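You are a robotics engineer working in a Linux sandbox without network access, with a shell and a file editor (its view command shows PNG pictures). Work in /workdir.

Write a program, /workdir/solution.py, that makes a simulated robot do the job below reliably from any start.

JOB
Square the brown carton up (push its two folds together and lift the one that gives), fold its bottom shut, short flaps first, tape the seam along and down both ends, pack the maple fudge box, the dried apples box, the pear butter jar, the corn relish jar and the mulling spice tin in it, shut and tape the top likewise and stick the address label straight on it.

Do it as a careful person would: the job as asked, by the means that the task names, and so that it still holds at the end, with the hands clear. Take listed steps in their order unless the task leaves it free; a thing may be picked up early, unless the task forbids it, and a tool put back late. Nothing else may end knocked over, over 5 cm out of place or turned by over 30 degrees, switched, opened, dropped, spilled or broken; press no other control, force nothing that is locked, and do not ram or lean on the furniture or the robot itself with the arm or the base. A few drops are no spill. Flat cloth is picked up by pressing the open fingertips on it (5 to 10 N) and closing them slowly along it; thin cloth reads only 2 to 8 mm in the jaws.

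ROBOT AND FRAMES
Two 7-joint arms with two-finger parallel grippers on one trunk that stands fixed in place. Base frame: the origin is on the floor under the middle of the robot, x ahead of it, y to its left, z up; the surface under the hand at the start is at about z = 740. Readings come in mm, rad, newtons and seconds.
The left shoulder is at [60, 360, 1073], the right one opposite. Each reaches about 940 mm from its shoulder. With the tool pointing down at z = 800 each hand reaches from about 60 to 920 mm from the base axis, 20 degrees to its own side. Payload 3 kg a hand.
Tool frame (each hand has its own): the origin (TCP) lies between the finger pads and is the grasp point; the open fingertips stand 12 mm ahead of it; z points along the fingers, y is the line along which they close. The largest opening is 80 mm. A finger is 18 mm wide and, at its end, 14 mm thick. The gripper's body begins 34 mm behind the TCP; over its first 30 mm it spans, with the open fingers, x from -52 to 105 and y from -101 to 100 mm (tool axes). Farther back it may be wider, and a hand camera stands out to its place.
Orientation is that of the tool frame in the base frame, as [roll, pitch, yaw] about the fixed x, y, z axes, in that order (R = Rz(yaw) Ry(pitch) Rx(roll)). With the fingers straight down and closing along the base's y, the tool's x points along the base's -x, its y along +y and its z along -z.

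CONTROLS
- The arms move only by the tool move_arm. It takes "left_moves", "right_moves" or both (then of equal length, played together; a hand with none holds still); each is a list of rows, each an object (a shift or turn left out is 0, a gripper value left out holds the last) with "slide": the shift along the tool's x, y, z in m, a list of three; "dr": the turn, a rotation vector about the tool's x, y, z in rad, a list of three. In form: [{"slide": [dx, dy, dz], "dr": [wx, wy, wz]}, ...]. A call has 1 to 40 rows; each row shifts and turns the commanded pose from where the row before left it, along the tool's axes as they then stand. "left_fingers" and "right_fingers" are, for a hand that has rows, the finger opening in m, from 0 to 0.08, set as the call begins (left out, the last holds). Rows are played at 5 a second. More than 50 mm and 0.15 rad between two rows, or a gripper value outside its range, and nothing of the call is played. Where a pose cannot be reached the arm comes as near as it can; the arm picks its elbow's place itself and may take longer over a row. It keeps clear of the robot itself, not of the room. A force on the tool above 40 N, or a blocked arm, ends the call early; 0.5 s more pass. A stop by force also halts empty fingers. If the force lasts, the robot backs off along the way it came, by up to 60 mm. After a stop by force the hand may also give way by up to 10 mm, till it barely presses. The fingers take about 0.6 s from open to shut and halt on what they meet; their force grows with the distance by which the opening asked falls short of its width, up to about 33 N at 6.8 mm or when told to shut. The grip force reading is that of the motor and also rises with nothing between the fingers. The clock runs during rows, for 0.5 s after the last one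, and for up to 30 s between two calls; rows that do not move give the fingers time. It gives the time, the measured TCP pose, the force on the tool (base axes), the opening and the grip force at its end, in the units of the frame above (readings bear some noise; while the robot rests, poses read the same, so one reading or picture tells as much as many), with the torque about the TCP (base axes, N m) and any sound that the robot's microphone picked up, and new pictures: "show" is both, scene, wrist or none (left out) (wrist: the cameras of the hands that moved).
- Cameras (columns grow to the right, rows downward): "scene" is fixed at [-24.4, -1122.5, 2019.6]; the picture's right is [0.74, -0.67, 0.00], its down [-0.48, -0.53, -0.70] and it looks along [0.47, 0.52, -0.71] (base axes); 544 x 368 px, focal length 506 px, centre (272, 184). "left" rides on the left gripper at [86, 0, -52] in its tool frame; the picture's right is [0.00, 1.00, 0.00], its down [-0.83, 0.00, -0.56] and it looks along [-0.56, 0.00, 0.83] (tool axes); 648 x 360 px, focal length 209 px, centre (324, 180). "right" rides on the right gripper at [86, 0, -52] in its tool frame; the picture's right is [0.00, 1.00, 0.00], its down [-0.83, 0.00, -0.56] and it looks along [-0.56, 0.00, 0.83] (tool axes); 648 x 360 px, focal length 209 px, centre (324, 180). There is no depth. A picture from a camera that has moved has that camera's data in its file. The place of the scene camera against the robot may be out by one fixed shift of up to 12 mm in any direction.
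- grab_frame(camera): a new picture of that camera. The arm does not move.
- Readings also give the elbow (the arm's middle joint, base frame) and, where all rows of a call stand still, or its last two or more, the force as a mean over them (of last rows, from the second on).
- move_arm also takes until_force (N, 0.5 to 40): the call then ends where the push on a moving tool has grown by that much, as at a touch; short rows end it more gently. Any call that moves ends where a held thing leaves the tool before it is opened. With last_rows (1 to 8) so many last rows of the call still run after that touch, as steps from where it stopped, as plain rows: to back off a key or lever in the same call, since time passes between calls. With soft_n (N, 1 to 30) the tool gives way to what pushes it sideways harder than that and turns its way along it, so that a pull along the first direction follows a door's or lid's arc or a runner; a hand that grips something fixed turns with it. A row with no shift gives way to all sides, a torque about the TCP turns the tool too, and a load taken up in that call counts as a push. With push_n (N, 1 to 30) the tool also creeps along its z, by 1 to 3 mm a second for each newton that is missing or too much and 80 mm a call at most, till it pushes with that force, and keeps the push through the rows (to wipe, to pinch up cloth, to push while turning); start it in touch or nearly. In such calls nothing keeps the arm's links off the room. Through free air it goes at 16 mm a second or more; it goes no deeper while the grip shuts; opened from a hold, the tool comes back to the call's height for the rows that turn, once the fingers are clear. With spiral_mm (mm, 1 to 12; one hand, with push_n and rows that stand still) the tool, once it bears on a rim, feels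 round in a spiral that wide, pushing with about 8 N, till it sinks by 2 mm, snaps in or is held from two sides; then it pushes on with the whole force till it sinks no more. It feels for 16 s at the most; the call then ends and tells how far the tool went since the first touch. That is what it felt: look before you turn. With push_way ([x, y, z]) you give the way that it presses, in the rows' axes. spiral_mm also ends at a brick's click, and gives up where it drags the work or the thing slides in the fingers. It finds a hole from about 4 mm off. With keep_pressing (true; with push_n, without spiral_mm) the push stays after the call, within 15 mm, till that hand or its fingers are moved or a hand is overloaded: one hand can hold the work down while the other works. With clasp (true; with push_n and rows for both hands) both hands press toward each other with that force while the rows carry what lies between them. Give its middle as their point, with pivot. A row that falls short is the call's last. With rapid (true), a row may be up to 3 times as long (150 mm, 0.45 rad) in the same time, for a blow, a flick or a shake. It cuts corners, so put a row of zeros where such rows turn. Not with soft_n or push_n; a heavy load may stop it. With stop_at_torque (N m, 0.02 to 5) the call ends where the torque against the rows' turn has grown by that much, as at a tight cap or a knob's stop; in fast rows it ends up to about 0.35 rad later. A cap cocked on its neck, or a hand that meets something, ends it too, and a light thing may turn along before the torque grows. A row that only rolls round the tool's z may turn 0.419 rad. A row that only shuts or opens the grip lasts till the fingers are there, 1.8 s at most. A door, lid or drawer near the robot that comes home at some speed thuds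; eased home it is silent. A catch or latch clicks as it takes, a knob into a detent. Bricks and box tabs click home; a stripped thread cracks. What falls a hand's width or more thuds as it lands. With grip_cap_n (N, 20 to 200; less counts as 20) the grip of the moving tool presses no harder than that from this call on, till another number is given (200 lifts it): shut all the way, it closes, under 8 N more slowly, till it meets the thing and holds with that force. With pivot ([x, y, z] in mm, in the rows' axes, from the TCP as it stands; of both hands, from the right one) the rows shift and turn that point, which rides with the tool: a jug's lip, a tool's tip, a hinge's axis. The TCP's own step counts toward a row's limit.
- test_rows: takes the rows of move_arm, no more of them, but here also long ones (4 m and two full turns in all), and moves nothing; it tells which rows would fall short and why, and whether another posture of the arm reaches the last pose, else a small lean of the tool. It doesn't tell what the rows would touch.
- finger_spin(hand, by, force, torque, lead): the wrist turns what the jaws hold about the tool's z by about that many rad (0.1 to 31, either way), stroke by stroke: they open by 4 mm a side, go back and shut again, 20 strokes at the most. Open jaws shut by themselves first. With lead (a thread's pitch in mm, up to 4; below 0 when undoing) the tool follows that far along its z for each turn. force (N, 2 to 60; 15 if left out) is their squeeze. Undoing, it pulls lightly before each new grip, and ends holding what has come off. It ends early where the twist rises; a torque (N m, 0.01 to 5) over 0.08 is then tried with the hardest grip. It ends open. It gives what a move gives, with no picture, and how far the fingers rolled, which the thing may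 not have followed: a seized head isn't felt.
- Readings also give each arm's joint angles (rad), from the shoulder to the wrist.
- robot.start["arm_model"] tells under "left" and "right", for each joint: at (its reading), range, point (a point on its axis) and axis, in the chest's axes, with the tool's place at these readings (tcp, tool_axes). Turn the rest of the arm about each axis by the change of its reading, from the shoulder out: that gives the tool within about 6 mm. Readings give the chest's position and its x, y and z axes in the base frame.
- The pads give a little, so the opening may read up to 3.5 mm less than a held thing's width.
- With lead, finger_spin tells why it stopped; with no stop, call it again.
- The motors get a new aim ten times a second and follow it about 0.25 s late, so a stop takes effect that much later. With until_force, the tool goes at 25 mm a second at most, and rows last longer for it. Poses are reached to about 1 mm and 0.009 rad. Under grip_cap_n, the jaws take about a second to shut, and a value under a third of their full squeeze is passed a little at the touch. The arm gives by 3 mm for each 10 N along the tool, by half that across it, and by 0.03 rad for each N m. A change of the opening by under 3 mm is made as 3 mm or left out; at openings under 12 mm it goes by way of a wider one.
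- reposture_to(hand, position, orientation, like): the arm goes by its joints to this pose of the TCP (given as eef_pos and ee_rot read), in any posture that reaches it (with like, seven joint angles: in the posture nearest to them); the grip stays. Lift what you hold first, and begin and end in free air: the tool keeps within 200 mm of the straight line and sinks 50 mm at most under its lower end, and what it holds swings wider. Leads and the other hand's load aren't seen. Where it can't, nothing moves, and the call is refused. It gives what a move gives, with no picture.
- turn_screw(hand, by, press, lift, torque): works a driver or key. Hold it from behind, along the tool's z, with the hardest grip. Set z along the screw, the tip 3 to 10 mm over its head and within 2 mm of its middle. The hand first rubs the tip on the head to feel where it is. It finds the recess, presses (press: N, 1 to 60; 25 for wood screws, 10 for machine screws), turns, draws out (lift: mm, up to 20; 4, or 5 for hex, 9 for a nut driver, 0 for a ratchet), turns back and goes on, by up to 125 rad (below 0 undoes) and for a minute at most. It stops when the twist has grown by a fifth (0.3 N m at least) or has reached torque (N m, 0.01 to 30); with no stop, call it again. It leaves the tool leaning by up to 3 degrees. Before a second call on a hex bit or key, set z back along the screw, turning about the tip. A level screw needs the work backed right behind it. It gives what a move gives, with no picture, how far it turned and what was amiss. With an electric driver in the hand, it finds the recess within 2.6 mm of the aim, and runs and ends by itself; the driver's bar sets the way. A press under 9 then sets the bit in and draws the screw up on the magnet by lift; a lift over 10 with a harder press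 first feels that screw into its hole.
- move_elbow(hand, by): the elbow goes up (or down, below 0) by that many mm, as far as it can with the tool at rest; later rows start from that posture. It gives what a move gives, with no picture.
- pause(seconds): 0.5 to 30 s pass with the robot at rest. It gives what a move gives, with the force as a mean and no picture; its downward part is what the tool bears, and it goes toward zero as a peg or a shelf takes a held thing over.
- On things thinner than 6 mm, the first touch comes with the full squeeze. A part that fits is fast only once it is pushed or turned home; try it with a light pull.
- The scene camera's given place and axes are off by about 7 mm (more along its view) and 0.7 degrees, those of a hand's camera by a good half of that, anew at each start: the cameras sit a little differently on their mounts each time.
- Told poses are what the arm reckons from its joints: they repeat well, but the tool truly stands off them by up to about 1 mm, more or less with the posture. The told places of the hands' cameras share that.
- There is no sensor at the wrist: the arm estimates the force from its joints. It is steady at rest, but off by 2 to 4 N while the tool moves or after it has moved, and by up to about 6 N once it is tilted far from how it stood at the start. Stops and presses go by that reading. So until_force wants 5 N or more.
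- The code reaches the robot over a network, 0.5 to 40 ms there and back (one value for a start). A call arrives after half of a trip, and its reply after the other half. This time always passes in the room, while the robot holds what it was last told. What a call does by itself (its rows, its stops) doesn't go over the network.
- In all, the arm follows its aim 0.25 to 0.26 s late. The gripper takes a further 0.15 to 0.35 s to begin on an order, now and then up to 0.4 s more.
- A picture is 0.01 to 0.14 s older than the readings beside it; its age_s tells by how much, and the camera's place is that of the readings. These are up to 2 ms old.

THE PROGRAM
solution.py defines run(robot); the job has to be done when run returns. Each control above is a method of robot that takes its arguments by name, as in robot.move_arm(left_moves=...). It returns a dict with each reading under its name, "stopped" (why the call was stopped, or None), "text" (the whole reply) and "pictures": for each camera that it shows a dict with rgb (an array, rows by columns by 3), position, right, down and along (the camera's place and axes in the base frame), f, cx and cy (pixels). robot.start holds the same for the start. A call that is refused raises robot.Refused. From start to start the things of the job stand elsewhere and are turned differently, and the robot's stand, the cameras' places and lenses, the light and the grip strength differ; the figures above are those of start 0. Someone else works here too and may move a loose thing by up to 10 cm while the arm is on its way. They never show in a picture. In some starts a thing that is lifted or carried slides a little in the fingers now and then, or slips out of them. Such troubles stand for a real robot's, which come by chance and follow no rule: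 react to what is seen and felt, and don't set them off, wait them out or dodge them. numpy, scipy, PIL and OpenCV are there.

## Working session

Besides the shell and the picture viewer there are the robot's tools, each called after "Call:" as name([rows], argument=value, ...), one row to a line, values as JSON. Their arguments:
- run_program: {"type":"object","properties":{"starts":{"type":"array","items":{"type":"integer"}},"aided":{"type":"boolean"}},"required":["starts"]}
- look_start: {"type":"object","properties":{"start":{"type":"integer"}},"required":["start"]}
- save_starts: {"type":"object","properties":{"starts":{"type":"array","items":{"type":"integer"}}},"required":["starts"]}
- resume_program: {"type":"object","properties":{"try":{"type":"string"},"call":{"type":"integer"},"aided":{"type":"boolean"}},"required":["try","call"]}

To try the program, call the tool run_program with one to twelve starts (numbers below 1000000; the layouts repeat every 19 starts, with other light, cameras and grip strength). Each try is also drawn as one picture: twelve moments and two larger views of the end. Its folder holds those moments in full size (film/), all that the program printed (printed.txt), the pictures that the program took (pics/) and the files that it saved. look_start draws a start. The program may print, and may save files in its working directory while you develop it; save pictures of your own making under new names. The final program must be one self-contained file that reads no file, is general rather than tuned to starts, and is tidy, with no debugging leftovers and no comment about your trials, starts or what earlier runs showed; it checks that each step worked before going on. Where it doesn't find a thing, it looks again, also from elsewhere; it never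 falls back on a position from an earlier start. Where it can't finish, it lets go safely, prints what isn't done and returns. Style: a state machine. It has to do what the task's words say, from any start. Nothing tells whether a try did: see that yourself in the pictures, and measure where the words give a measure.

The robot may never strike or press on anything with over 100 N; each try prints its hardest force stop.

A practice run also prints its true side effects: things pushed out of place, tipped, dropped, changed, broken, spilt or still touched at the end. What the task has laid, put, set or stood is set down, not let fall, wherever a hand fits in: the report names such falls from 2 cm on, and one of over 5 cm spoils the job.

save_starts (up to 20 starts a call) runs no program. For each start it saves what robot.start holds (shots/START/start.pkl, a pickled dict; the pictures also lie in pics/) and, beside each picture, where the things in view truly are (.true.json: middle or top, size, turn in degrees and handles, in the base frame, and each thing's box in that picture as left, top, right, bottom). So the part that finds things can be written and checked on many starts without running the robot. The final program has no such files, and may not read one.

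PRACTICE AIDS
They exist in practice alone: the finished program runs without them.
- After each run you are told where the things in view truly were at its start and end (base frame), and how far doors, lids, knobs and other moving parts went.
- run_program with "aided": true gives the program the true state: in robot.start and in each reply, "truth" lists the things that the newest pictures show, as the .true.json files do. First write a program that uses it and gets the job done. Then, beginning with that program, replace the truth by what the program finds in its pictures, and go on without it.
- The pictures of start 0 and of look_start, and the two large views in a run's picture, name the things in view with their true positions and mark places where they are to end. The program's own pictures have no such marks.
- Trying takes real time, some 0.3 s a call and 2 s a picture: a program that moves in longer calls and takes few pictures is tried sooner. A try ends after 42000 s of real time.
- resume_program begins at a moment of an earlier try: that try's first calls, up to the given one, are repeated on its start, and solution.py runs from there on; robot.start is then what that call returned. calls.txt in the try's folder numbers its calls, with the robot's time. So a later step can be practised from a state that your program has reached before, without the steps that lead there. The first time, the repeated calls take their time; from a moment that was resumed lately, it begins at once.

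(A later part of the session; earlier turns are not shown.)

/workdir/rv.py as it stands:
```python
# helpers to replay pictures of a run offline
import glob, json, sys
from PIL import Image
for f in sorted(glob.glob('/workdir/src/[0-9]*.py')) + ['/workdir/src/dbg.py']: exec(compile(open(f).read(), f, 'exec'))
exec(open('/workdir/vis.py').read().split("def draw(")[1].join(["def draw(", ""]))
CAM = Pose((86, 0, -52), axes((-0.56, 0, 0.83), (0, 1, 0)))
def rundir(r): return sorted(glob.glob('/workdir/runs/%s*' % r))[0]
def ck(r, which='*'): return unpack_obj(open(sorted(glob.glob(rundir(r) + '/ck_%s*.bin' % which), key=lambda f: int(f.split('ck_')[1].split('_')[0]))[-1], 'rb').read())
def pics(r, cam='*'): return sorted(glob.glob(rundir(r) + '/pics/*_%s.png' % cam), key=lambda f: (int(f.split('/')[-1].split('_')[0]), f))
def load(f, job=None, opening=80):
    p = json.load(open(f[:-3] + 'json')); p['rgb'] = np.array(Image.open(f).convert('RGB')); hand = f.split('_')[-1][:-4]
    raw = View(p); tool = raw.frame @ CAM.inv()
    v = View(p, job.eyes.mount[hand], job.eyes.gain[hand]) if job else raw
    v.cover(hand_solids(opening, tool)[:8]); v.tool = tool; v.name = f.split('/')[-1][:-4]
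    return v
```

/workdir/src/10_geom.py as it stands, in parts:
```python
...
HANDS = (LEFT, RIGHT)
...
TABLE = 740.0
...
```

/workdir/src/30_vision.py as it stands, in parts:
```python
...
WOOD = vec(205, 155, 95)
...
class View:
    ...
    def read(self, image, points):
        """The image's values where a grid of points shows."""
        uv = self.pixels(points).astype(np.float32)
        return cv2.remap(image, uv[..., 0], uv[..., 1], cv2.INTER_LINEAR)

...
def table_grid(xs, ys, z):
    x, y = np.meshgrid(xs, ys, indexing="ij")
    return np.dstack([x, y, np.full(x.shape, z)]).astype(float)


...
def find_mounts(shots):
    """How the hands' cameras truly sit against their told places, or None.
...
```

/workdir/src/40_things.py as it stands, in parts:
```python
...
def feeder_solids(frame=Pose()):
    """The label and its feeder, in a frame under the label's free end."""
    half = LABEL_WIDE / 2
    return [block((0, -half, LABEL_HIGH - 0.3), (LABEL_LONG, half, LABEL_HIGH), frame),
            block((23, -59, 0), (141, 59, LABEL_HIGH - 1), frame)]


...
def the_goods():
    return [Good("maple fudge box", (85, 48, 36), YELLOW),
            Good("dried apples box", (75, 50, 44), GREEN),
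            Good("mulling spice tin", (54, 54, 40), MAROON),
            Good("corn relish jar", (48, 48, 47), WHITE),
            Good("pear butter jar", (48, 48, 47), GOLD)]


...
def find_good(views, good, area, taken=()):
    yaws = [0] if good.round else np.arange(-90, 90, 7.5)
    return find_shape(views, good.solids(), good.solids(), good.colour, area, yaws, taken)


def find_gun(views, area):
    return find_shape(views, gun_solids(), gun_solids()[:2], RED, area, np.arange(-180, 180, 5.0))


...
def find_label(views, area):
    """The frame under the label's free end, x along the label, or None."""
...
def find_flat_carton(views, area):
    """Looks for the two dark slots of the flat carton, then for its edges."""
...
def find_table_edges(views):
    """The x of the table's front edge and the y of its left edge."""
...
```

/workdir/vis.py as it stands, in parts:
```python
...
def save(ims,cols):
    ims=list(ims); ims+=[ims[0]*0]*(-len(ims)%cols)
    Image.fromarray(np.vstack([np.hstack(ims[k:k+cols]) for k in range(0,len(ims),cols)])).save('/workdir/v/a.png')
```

View /workdir/v/a.png

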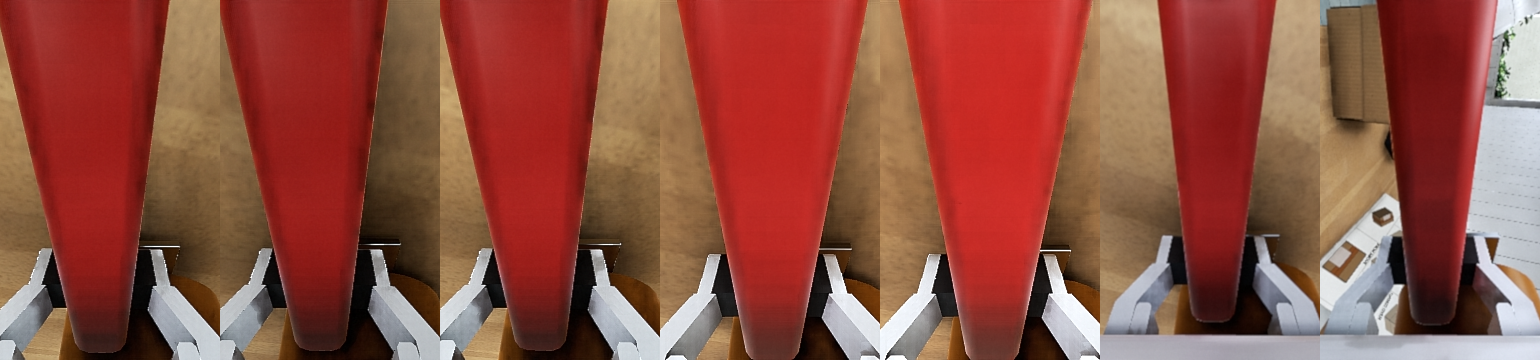

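```bash
cd /workdir; ls runs/062_start46/pics | grep right.png | sed -n '/^210/,+4p' | tr '\n' ' '; python3 - <<'EOF'
exec(open('/workdir/rv.py').read())
fs=pics('062_start46','right'); k=[f.split('/')[-1][:3] for f in fs].index('210')
g=pics('062_start40','right'); j=[f.split('/')[-1][:3] for f in g].index('173')
l=pics('062_start46','left')
save([cv2.resize(np.array(Image.open(f).convert('RGB')),None,fx=.7,fy=.7) for f in (fs[k+1],fs[k+2],g[j+1])],3)
print([json.load(open(pics('062_start%d'%s,'right')[0][:-3]+'json'))['f'] for s in (38,39,40,41,42,43,44,45,46,48,49,50)])
EOF
tail -22 runs/062_start44/log.txt | cut -c1-140
```

```text
210_right.png 214_right.png 216_right.png 218_right.png 225_right.png [209.4, 209.4, 209.4, 209.4, 209.4, 209.4, 209.4, 209.4, 209.4, 209.4, 209.4, 209.4]
 >#168 handle [-3.5  3.9] true [45.9 -0.5 -1.1] yaw-17 tilt92
  #169 t=384 R[ 787 -211 1123] e[ 3.6 -0.9 11.7] F[10.1 -2.7 13.8] w22.1 
  #170 t=389 R[ 697 -179 1119] e[2.5 0.3 0.4] F[ 2.  -1.5 -3.7] w22.1 heard: snap, rip
  #171 t=390 L[ 538 -140  969] e[-0.  -0.2 -0.4] F[0.9 0.  1.2] w79.4 
  #172 t=392 L[564  -1 970] e[-0.7  0.1  0.9] F[-0.9  0.2  1.4] w19.8 
  #173 t=396 L[619 -85 954] e[-0.2  0.2  0.1] F[ 1.9 -1.4  1.7] w19.8 
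  #174 t=397 L[620 -85 943] e[0.3 0.1 5.7] F[-0.1 -2.9 13.1] w19.8 
 >#175 handle [ 5.  -0.2] true [49.7 -0.7  0. ] yaw-8 tilt91
  #176 t=406 R[ 547 -131 1135] e[3.  0.8 1.2] F[ 3.7 -0.5 -5.2] w22.1 
  #177 t=414 R[ 415  -86 1091] e[3.3 0.4 2.6] F[ 2.8 -0.9 -3.9] w22.1 heard: snap
  #178 t=418 R[ 384  -76 1049] e[2.6 0.9 2.1] F[-1.3  0.  -3.1] w22.1 
  #179 t=419 R[ 392  -79 1048] e[2.5 0.3 2.3] F[-5.6 -0.5 -5. ] w22.1 heard: rip
  #180 t=420 R[ 394  -80 1047] e[1.6 0.2 1.4] F[-4.6  0.7 -5.1] w22.1 
  #181 t=420 R[ 397  -81 1047] e[1.9 0.3 1.3] F[-2.4  0.1 -4.4] w22.1 heard: rip
  #182 t=421 R[ 400  -82 1047] e[2.1 0.6 1.3] F[-4.   0.4 -4.7] w22.1 
  #183 t=422 R[ 403  -83 1047] e[2.1 0.2 1.3] F[-3.1  1.2 -6.1] w22.1 
  #184 t=423 R[ 406  -83 1047] e[2.1 1.  1.2] F[-5.4  1.4 -5. ] w22.4 
  #185 t=423 R[ 409  -85 1047] e[2.  0.4 1.4] F[-2.6  2.6 -6.3] w22.4 
  #186 t=424 R[ 412  -85 1047] e[2.6 0.7 1.4] F[-2.7 -0.1 -5.9] w22.4 
   (173 s)
== give_up #186 t=424
   (0 s)
```

View /workdir/v/a.png

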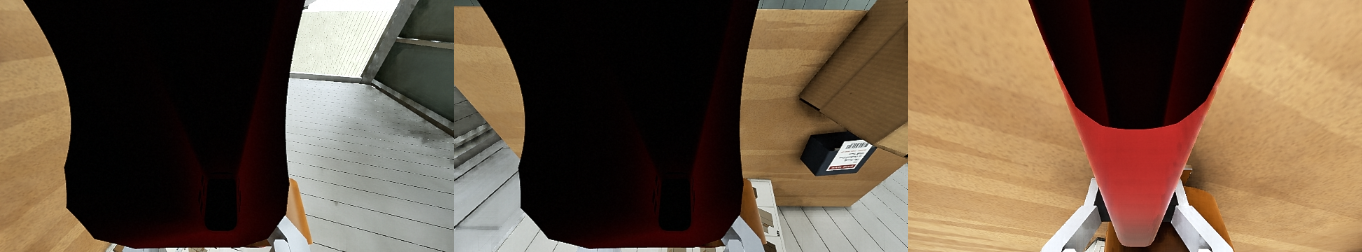

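```bash
cd /workdir; ls runs/062_start43; cat runs/062_start43/printed.txt | head; cat > t_survey.py <<'EOF'
exec(open('/workdir/rv.py').read())
import resource
def survey_run(r):
    fs=[f for f in pics(r) if 'scene' not in f and not f.split('/')[-1].startswith('000')][:6]
    V=[load(f) for f in fs]; hands=[v.name.split('_')[1] for v in V]
    t=time.time(); m=find_mounts([(h,v,v.tool,80) for h,v in zip(hands,V)]); print('mounts',time.time()-t,{h:m[h].p for h in m})
    class E: pass
    job=E(); job.eyes=E(); job.eyes.mount=m; job.eyes.gain={}
    grid = table_grid(np.arange(600, 900, 6), np.arange(-600, 280, 6), TABLE)
    for h in HANDS: job.eyes.gain[h]=WOOD/np.median(np.vstack([v.read(v.rgb, grid)[v.read(v.free, grid) > 0] for k,v in zip(hands,V) if k==h]),0)
    return [load(f,job) for f in fs]
EOF
timeout 300 python3 - <<'EOF'
exec(open('/workdir/t_survey.py').read())
views=survey_run('062_start43')
t=time.time(); front,left=find_table_edges(views); area=front,950,-500,left; print(area,time.time()-t,flush=True)
label=find_label(views,area); print(label.p,time.time()-t,flush=True)
flat=find_flat_carton(views,area); print(flat.p,time.time()-t,flush=True)
gun=find_gun(views,(front,950,-900,-300)); print(gun.p,time.time()-t,flush=True)
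for g in the_goods(): f=find_good(views,g,area,feeder_solids(label)); print(g.name,f and f.p,time.time()-t,flush=True)
print(resource.getrusage(resource.RUSAGE_SELF).ru_maxrss/1e3,'MB')
EOF
```

```text
calls.txt
film
film.png
log.txt
pics
printed.txt
solution.py
mounts 1.689173698425293 {'left': array([ 0.2, -0.2,  0. ]), 'right': array([-0.2,  2.1, -2.5])}
(np.float64(541.0), 950, -500, np.float64(401.0)) 0.11216115951538086
[827.7  26.3 740. ] 4.298391580581665
[ 784.6 -215.4  740. ] 7.600523471832275
[ 782.  -647.5  740. ] 9.713139772415161
maple fudge box [577.4 129.6 740. ] 10.003502130508423
dried apples box [767.5 193.2 740. ] 10.278284788131714
mulling spice tin [676.8 140.8 740. ] 10.404109716415405
corn relish jar [751.4  61.2 740. ] 10.561798334121704
pear butter jar [687. -44. 740.] 10.719097375869751
546.596 MB
```

```bash
cd /workdir; ls; wc -l src/*.py; cat mk.sh; ls runs | tail -30
```

```text
base0.py
dev.py
e0.py
e1.py
e2.py
e3.py
e4.py
e5.py
e6.py
ex.py
fake.py
h_chop.py
lay.py
mk.sh
off.py
offline.py
old
pics
plan_test.py
runs
rv.py
shots
solution.py
src
start0
strip.py
t_survey.py
v
vis.py
vw.py
  160 src/10_geom.py
  322 src/30_vision.py
  278 src/40_things.py
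  173 src/45_body.py
  214 src/50_plan.py
  308 src/60_skills.py
  475 src/70_job.py
   98 src/dbg.py
 2028 total
#!/bin/bash
# mk.sh [stop states, comma separated | -] [checkpoint file | -] [extra file]
cd /workdir; cat src/[0-9]*.py src/dbg.py > solution.py
[ -n "$1" ] && [ "$1" != "-" ] && echo "STOP_AT = '$1'.split(',')" >> solution.py
if [ -n "$2" ] && [ "$2" != "-" ]; then f=$(ls $2 | head -1); n=$(basename $f | cut -d_ -f2); echo "CHECKPOINT = ($n, '$(base64 -w0 $f)')" >> solution.py; echo "resume $(basename $(dirname $f)) call $n"; fi
[ -n "$3" ] && cat $3 >> solution.py
python3 -c "import ast;ast.parse(open('solution.py').read())"
049_start9
050_start9
051_start9
052_start9
053_start9
054_start9
055_start9
056_start9
057_start19
057_start20
057_start27
057_start32
058_start12
058_start15
058_start9
059_start9
060_start9
061_start9
062_start38
062_start39
062_start40
062_start41
062_start42
062_start43
062_start44
062_start45
062_start46
062_start48
062_start49
062_start50
```

```bash
cd /workdir; cat src/00*.py src/10_geom.py 2>/dev/null; ls src
```

```text
import collections
import copy
import functools
import itertools
import math

import cv2
import numpy as np
from scipy import ndimage, optimize, spatial
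from scipy.spatial.transform import Rotation

LEFT, RIGHT = "left", "right"
HANDS = (LEFT, RIGHT)
EX, EY, EZ = np.eye(3)
TABLE = 740.0
TIP = 12.0


# ---------------------------------------------------------------- geometry

def vec(*values):
    return np.array(values, float)


def unit(v):
    v = np.asarray(v, float)
    return v / np.linalg.norm(v)


def turn(axis, degrees):
    """Rotation matrix about an axis."""
    return Rotation.from_rotvec(unit(axis) * math.radians(degrees)).as_matrix()


def heading(degrees):
    """Level unit vector at this yaw."""
    return vec(math.cos(math.radians(degrees)), math.sin(math.radians(degrees)), 0)


def yaw_of(v):
    return math.degrees(math.atan2(v[1], v[0]))


def wrap(degrees, period=360.0):
    return (degrees + period / 2) % period - period / 2


def axes(z, x=None, y=None):
    """Tool axes from the fingers' direction and a hint for x or y."""
    z = unit(z)
    if x is None:
        x = np.cross(y, z)
    x = np.asarray(x, float)
    x = unit(x - z * (x @ z))
    return np.column_stack([x, np.cross(z, x), z])


def down(yaw=0.0, tilt=0.0):
    """Fingers down with the camera looking toward this yaw, and tilted that way."""
    return turn(heading(yaw - 90), tilt) @ axes(-EZ, -heading(yaw))


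def sin_cos(degrees):
    return math.sin(math.radians(degrees)), math.cos(math.radians(degrees))


class Pose:
    """A rigid frame: origin p in mm and axes R."""

    def __init__(self, p=(0, 0, 0), R=np.eye(3)):
        self.p = np.array(p, float)
        self.R = np.array(R, float)

    def __matmul__(self, other):
        if isinstance(other, Pose):
            return Pose(self.p + self.R @ other.p, self.R @ other.R)
        return np.asarray(other, float) @ self.R.T + self.p

    def inv(self):
        return Pose(-self.R.T @ self.p, self.R.T)

    def at(self, *point):
        return self @ vec(*point)

    def moved(self, shift):
        return Pose(self.p + shift, self.R)

    def ahead(self, mm):
        return self.moved(self.R[:, 2] * mm)

    def raised(self, z):
        return Pose((self.p[0], self.p[1], z), self.R)

    def swung(self, centre, axis, degrees):
        R = turn(axis, degrees)
        return Pose(centre + R @ (self.p - centre), R @ self.R)

    def gap(self, other):
        """Distance in mm and angle in degrees to another pose."""
        angle = Rotation.from_matrix(self.R.T @ other.R).magnitude()
        return float(np.linalg.norm(self.p - other.p)), math.degrees(angle)

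    def toward(self, other, share):
        rotvec = Rotation.from_matrix(self.R.T @ other.R).as_rotvec()
        R = self.R @ Rotation.from_rotvec(rotvec * share).as_matrix()
        return Pose(self.p + (other.p - self.p) * share, R)

    @property
    def yaw(self):
        return yaw_of(self.R[:, 0])


def level(x, y, z, yaw):
    return Pose((x, y, z), turn(EZ, yaw))


def tips_at(point, R, edge=0.0, inset=0.0):
    """The tool pose with the fingertips at a point; edge picks a spot across their width."""
    return Pose(point - R @ vec(edge, 0, TIP - inset), R)


class Chain:
    """Kinematics of one arm, from the model that the robot gives."""

    def __init__(self, model, chest):
        self.rest = np.array(model["at"])
        self.low, self.high = np.array(model["range"]).T
        self.points = chest @ np.array(model["point"])
        self.axes = np.array([unit(chest.R @ a) for a in model["axis"]])
        tool = Rotation.from_matrix(np.array(model["tool_axes"]).T).as_matrix()
        self.tool = chest @ Pose(model["tcp"], tool)

    def forward(self, q):
        """Tool pose, joint points and joint axes at these angles."""
        turns = Rotation.from_rotvec(self.axes * (q - self.rest)[:, None]).as_matrix()
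        R, p = np.eye(3), np.zeros(3)
        points, joint_axes = np.empty((7, 3)), np.empty((7, 3))
        for i in range(7):
            points[i], joint_axes[i] = R @ self.points[i] + p, R @ self.axes[i]
            R = R @ turns[i]
            p = points[i] - R @ self.points[i]
        return Pose(p, R) @ self.tool, points, joint_axes

    def solve(self, goal, q, margin=0.06, rounds=40):
        """Joint angles near q that reach the goal, or None."""
        q = np.array(q, float)
        low, high = self.low + margin, self.high - margin
        high[3], low[3] = self.high[3] - margin, 0.55
        for _ in range(rounds):
            tool, points, joint_axes = self.forward(q)
            twist = Rotation.from_matrix(goal.R @ tool.R.T).as_rotvec()
            error = np.r_[(goal.p - tool.p) / 300, twist]
            if np.abs(error).max() < 2e-3:
                return q
            J = np.vstack([np.cross(joint_axes, tool.p - points).T / 300, joint_axes.T])
            for _ in range(2):
                step = J.T @ np.linalg.solve(J @ J.T + 2e-3 * np.eye(6), error)
                J = J * ~(((q <= low) & (step < 0)) | ((q >= high) & (step > 0)))
            q = np.clip(q + step * min(1, 0.4 / max(np.abs(step).max(), 1e-9)), low, high)
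        return None
10_geom.py
30_vision.py
40_things.py
45_body.py
50_plan.py
60_skills.py
70_job.py
dbg.py
```

```bash
cd /workdir; cat src/30_vision.py
```

```text
# ---------------------------------------------------------------- solids

class Solid:
    """A convex outline, drawn out from low to high along the z of its frame."""

    def __init__(self, frame, outline, low, high):
        count = len(outline)
        self.corners = frame @ np.vstack([np.c_[outline, np.full(count, z)] for z in (low, high)])
        along = np.roll(outline, -1, 0) - outline
        sides = np.c_[along[:, 1], -along[:, 0], np.zeros(count)]
        sides /= np.linalg.norm(sides, axis=1, keepdims=True)
        self.normals = np.vstack([sides, -EZ, EZ]) @ frame.R.T
        self.offsets = (self.corners @ self.normals.T).max(0)
        i = np.arange(count)
        j = (i + 1) % count
        self.ends = np.vstack([np.c_[i, j], np.c_[i, j] + count, np.c_[j, j + count]])
        self.faces = np.vstack([np.c_[i, 0 * i + count], np.c_[i, 0 * i + count + 1], np.c_[i, j]])

    def edges(self, eye, spacing):
        """Points on the edges that show from the eye, and their directions."""
        facing = (self.normals @ eye > self.offsets)[self.faces]
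        sharp = (self.normals[self.faces[:, 0]] * self.normals[self.faces[:, 1]]).sum(1) < 0.7
        shown = (facing[:, 0] != facing[:, 1]) | (facing.all(1) & sharp)
        points, ways = [np.empty((0, 3))], [np.empty((0, 3))]
        for a, b in self.corners[self.ends[shown]]:
            length = np.linalg.norm(b - a)
            if length > 4:
                count = max(1, round(length / spacing))
                points.append(a + np.outer((np.arange(count) + 0.5) / count, b - a))
                ways.append(np.tile((b - a) / length, (count, 1)))
        return np.vstack(points), np.vstack(ways)

    def hides(self, eye, points):
        """Which of the points lie in or behind this solid, seen from the eye."""
        rate = (points - eye) @ self.normals.T
        share = (self.offsets - 0.3 - self.normals @ eye) / np.where(rate == 0, 1e-9, rate)
        enter = np.where(rate < 0, share, 0).max(1)
        leave = np.where(rate >= 0, share, 1).min(1)
        return enter < np.minimum(leave, 1)

    def distance(self, points):
        """How far the points are outside, at least; below zero inside."""
        return (points @ self.normals.T - self.offsets).max(-1)

    def wire(self):
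        """Points along all edges."""
        return np.vstack([np.linspace(a, b, 2 + int(np.linalg.norm(b - a) / 10))
                          for a, b in self.corners[self.ends]])


def block(low, high, frame=Pose()):
    low, high = np.minimum(low, high), np.maximum(low, high)
    outline = [(low[0], low[1]), (high[0], low[1]), (high[0], high[1]), (low[0], high[1])]
    return Solid(frame, np.array(outline, float), low[2], high[2])


def drum(x, y, radius, low, high, frame=Pose()):
    angles = np.linspace(0, 2 * math.pi, 24, endpoint=False)
    return Solid(frame, np.c_[np.cos(angles), np.sin(angles)] * radius + (x, y), low, high)


def clearance(these, those, enough=30.0):
    """The least gap between two lists of solids, counted up to enough."""
    least = enough
    for a, b in itertools.product(these, those):
        apart = np.maximum(a.corners.min(0) - b.corners.max(0), b.corners.min(0) - a.corners.max(0))
        if apart.max() < least:
            least = min(least, a.distance(b.wire).min(), b.distance(a.wire).min())
    return least


def hand_solids(opening, frame=Pose()):
    """The gripper: pads, fingers, body, the box on its back and the camera."""
    half = opening / 2
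    parts = [((-10, s * half, -12), (10, s * (half + 15), 12)) for s in (1, -1)]
    parts += [((-11, s * half, -25), (11, s * (half + 21), -12)) for s in (1, -1)]
    parts += [((-11, s * half, -38), (11, s * (half + 28), -25)) for s in (1, -1)]
    parts += [((-18, -102, -58), (18, 102, -36)), ((-31, -102, -102), (31, 102, -58)),
              ((-52, -15, -82), (-28, 15, -48)), ((75, -16, -106), (112, 16, -52))]
    return [block(low, high, frame) for low, high in parts]


# ---------------------------------------------------------------- pictures

WOOD = vec(205, 155, 95)
WAYS = 12


class View:
    """One picture, with the place of its camera."""

    def __init__(self, picture, mount=Pose(), gain=1.0):
        R = np.column_stack([picture[key] for key in ("right", "down", "along")])
        self.frame = Pose(picture["position"], Rotation.from_matrix(R).as_matrix()) @ mount
        self.f, self.centre = picture["f"], vec(picture["cx"], picture["cy"]) - 0.5
        self.rgb = np.asarray(picture["rgb"], np.float32) * np.float32(gain)
        self.free = np.zeros(self.rgb.shape[:2], np.uint8)
        self.free[2:-2, 2:-2] = 1
        self.maps = {}

    def pixels(self, points):
        local = (points - self.frame.p) @ self.frame.R
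        depth = local[..., 2:]
        uv = local[..., :2] / np.maximum(depth, 5) * self.f + self.centre
        return np.where(depth > 5, uv, -1000)

    def rays(self, uv):
        local = np.c_[(uv - self.centre) / self.f, np.ones(len(uv))]
        return local / np.linalg.norm(local, axis=1, keepdims=True) @ self.frame.R.T

    def cover(self, solids):
        """Takes the pixels that these solids fill out of the picture."""
        for solid in solids:
            uv = self.pixels(solid.wire)
            uv = np.clip(uv[uv[:, 0] != -1000], -5000, 5000)
            if len(uv) > 2:
                hull = cv2.convexHull(uv.astype(np.int32))
                cv2.fillConvexPoly(self.free, hull, 0)
                cv2.polylines(self.free, [hull], True, 0, 7)

    def read(self, image, points):
        """The image's values where a grid of points shows."""
        uv = self.pixels(points).astype(np.float32)
        return cv2.remap(image, uv[..., 0], uv[..., 1], cv2.INTER_LINEAR)

    def tones(self):
        """Brightness, redness and blueness, as logarithms against the wood."""
        if "tones" not in self.maps:
            r, g, b = np.moveaxis(np.log((self.rgb + 20) / (WOOD + 20)), 2, 0)
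            self.maps["tones"] = np.dstack([(r + 2 * g + b) / 4, r - g, b - g]).astype(np.float32)
        return self.maps["tones"]

    def edge_maps(self, spread):
        """For each direction, how clearly an edge runs within spread pixels."""
        if spread not in self.maps:
            if spread:
                size = np.ones((2 * spread + 1,) * 2, np.uint8)
                maps = [cv2.GaussianBlur(cv2.dilate(m, size), (0, 0), 0.6 * spread)
                        for m in self.edge_maps(0)]
            else:
                steps = np.array([self.steps(math.pi * k / WAYS) for k in range(WAYS)])
                clear = np.maximum(steps - 0.6 * np.roll(steps, WAYS // 2, 0), 0)
                maps = np.tanh(np.log1p(clear / (3 * np.median(steps) + 0.002)) / 2) * self.free
            self.maps[spread] = np.array(maps, np.float32)
        return self.maps[spread]

    def steps(self, angle):
        x, y = np.meshgrid(np.arange(-6, 7), np.arange(-6, 7))
        along = x * math.cos(angle) + y * math.sin(angle)
        across = y * math.cos(angle) - x * math.sin(angle)
        kernel = across * np.exp(-along ** 2 / 12 - across ** 2 / 1.3)
        change = cv2.filter2D(self.tones(), -1, kernel / (kernel * across).sum())
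        return np.sqrt(change ** 2 @ np.float32([1, 2, 2]))


def table_grid(xs, ys, z):
    x, y = np.meshgrid(xs, ys, indexing="ij")
    return np.dstack([x, y, np.full(x.shape, z)]).astype(float)


# ---------------------------------------------------------------- camera mounts

PAD_MIDDLE = vec(0, 5.2, 1.7)


def find_pads(views, guesses):
    """The middles of the black pads: what stays dark in all of a hand's pictures."""
    brightest = np.max([view.rgb.max(2) for view in views], 0)
    dark = ndimage.binary_opening(brightest < 0.42 * np.median(brightest), iterations=2)
    labels, count = ndimage.label(ndimage.binary_fill_holes(dark))
    blobs = [np.argwhere(labels == i + 1)[:, ::-1] for i in range(count)]
    middles = [blob.mean(0) for blob in blobs if 800 < len(blob) < 2800]
    found = [[m for m in middles if np.linalg.norm(m - guess) < 45] for guess in guesses]
    return np.vstack(found) if all(len(near) == 1 for near in found) else None


def table_features(view):
    """Corner features of the table top, rectified so that they match between views."""
    grid = table_grid(np.arange(450, 1150), np.arange(-850, 450), TABLE + 15)
    grey = view.read(np.clip(view.rgb.mean(2), 0, 255), grid).astype(np.uint8)
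    free = view.read(cv2.erode(view.free, np.ones((9, 9), np.uint8)), grid)
    keys, codes = cv2.SIFT_create(2500, contrastThreshold=0.015).detectAndCompute(grey, free)
    spots = np.array([(450 + key.pt[1], key.pt[0] - 850, TABLE + 15) for key in keys])
    return spots.reshape(-1, 3), codes


def matched_rays(views):
    """For each two views, their indices and the rays (camera axes) to features in both."""
    features = [table_features(view) for view in views]
    for i, j in itertools.combinations(range(len(views)), 2):
        (a, a_codes), (b, b_codes) = features[i], features[j]
        if min(len(a), len(b)) < 10:
            continue
        near = (spatial.distance.cdist(a, b) < 60).astype(np.uint8)
        matches = [m[0] for m in cv2.BFMatcher().knnMatch(a_codes, b_codes, 2, mask=near)
                   if len(m) == 2 and m[0].distance < min(260, 0.7 * m[1].distance)]
        if matches:
            spots = a[[m.queryIdx for m in matches]], b[[m.trainIdx for m in matches]]
            yield [(k, views[k].rays(views[k].pixels(p)) @ views[k].frame.R)
                   for k, p in zip((i, j), spots)]


def find_mounts(shots):
    """How the hands' cameras truly sit against their told places, or None.

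    shots holds (hand, view, tool pose, opening). The pads fix where a camera is,
    features seen from two places fix how it is turned.
    """
    views = [shot[1] for shot in shots]
    pads = {}
    for hand in HANDS:
        own = [shot for shot in shots if shot[0] == hand]
        _, view, tool, opening = own[0]
        places = tool @ ((PAD_MIDDLE + (0, opening / 2, 0)) * np.array([(1, -1, 1), (1, 1, 1)]))
        seen = find_pads([shot[1] for shot in own], view.pixels(places))
        if seen is None:
            return None
        pads[hand] = view, places, seen
    pairs = list(matched_rays(views))

    def mounts_of(x):
        return {hand: Pose(v[:3], Rotation.from_rotvec(np.radians(v[3:])).as_matrix())
                for hand, v in zip(HANDS, x.reshape(2, 6))}

    def misfit(x):
        mounts = mounts_of(x)
        frames = [view.frame @ mounts[hand] for hand, view, _, _ in shots]
        parts = [x / np.tile([10, 10, 10, 0.3, 0.3, 0.3], 2)]
        for hand, (view, places, seen) in pads.items():
            local = (view.frame @ mounts[hand]).inv() @ places
            parts.append(4 * (local[:, :2] / local[:, 2:] * view.f + view.centre - seen).ravel())
        for (i, a_rays), (j, b_rays) in pairs:
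            normal = np.cross(a_rays @ frames[i].R.T, b_rays @ frames[j].R.T)
            gap = normal @ (frames[j].p - frames[i].p) / np.linalg.norm(normal, axis=1)
            parts.append(np.sign(gap) * np.sqrt(0.3 * np.log1p((gap / tolerance) ** 2)))
        return np.concatenate(parts)

    x = np.zeros(12)
    for tolerance in (20, 3, 1):
        x = optimize.least_squares(misfit, x).x
    return mounts_of(x)


# ---------------------------------------------------------------- fitting shapes

def outline(solids, frame, view, spacing, screens=()):
    """The visible edge points of a shape, in its own frame, and their ways in the picture."""
    eye = frame.inv() @ view.frame.p
    points, ways = map(np.vstack, zip(*(solid.edges(eye, spacing) for solid in solids)))
    shown = np.ones(len(points), bool)
    for solid in (*solids, *screens):
        shown &= ~solid.hides(eye, points)
    points, ways = points[shown], ways[shown]
    run = view.pixels(frame @ (points + ways)) - view.pixels(frame @ points)
    return points, np.round(np.arctan2(run[:, 1], run[:, 0]) * WAYS / math.pi).astype(int) % WAYS


def support(view, points, ways, spread):
    """Edge strength at rows of points, and which of them are in sight."""
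    maps = view.edge_maps(spread)
    height, width = view.free.shape
    uv = np.clip(view.pixels(points), 0, (width - 1, height - 1)).astype(np.float32)
    u, v = uv[..., 0], uv[..., 1]
    strength = cv2.remap(maps.reshape(-1, width), u, v + np.float32(ways * height), cv2.INTER_LINEAR)
    sight = cv2.remap(view.free, u, v, cv2.INTER_NEAREST)
    return strength * sight, sight


def edge_score(solids, frame, views, spacing=6.0, screens=(), spread=0):
    """Mean edge strength on the shape's outline, and the length of it that is in sight."""
    total = count = 0.0
    for view in views:
        points, ways = outline(solids, frame, view, spacing, screens)
        if len(points):
            strength, sight = support(view, (frame @ points)[None], ways, spread)
            total, count = total + strength.sum(), count + sight.sum()
    return total / max(count, 1), count * spacing


def best_places(solids, frame, views, reach, step, turns, spread, spacing, keep=1):
    """The level places within reach of a frame where the shape's edges show best."""
    offsets = np.arange(-reach, reach + step / 2, step)
    shifts = table_grid(offsets, offsets, 0).reshape(-1, 1, 3)
    scores = np.zeros((len(turns), len(shifts)))
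    for row, degrees in zip(scores, turns):
        turned = frame.swung(frame.p, EZ, degrees)
        count = np.full(len(shifts), 10.0)
        for view in views:
            points, ways = outline(solids, turned, view, spacing)
            if len(points):
                strength, sight = support(view, turned @ points + shifts, ways, spread)
                row += strength.sum(1)
                count += sight.sum(1)
        row /= np.maximum(count, 0.85 * count[len(shifts) // 2])
    cube = scores.reshape(len(turns), len(offsets), len(offsets))
    peaks = np.flatnonzero(cube == ndimage.maximum_filter(cube, 3))
    peaks = peaks[np.argsort(-scores.flat[peaks])][:keep]
    return [frame.swung(frame.p, EZ, turns[k // len(shifts)]).moved(shifts[k % len(shifts), 0])
            for k in peaks]


def fit(solids, frame, views, reach, swing, spacing=6.0, keep=4):
    """Searches reach mm and swing degrees round a frame; gives the best frame and its score."""
    radius = max(np.linalg.norm(solid.corners[:, :2], axis=1).max() for solid in solids)
    per_mm = math.degrees(1 / radius)

    def turns(span, step):
        return np.arange(-math.ceil(span / step), math.ceil(span / step) + 1) * step

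    step = 3.0 if reach < 50 else 5.0
    results = []
    for place in best_places(solids, frame, views, math.ceil(reach / step) * step, step,
                             turns(swing, 1.5 * step * per_mm), 2, 2 * spacing, keep):
        for fine, spread in ((1.25, 1), (0.4, 0)):
            span = min(swing, 4 * fine * per_mm)
            place, = best_places(solids, place, views, 4 * fine, fine,
                                 turns(span, 1.34 * fine * per_mm), spread, spacing)
        results.append((place, edge_score(solids, place, views, spacing)[0]))
    return max(results, key=lambda result: result[1])
```

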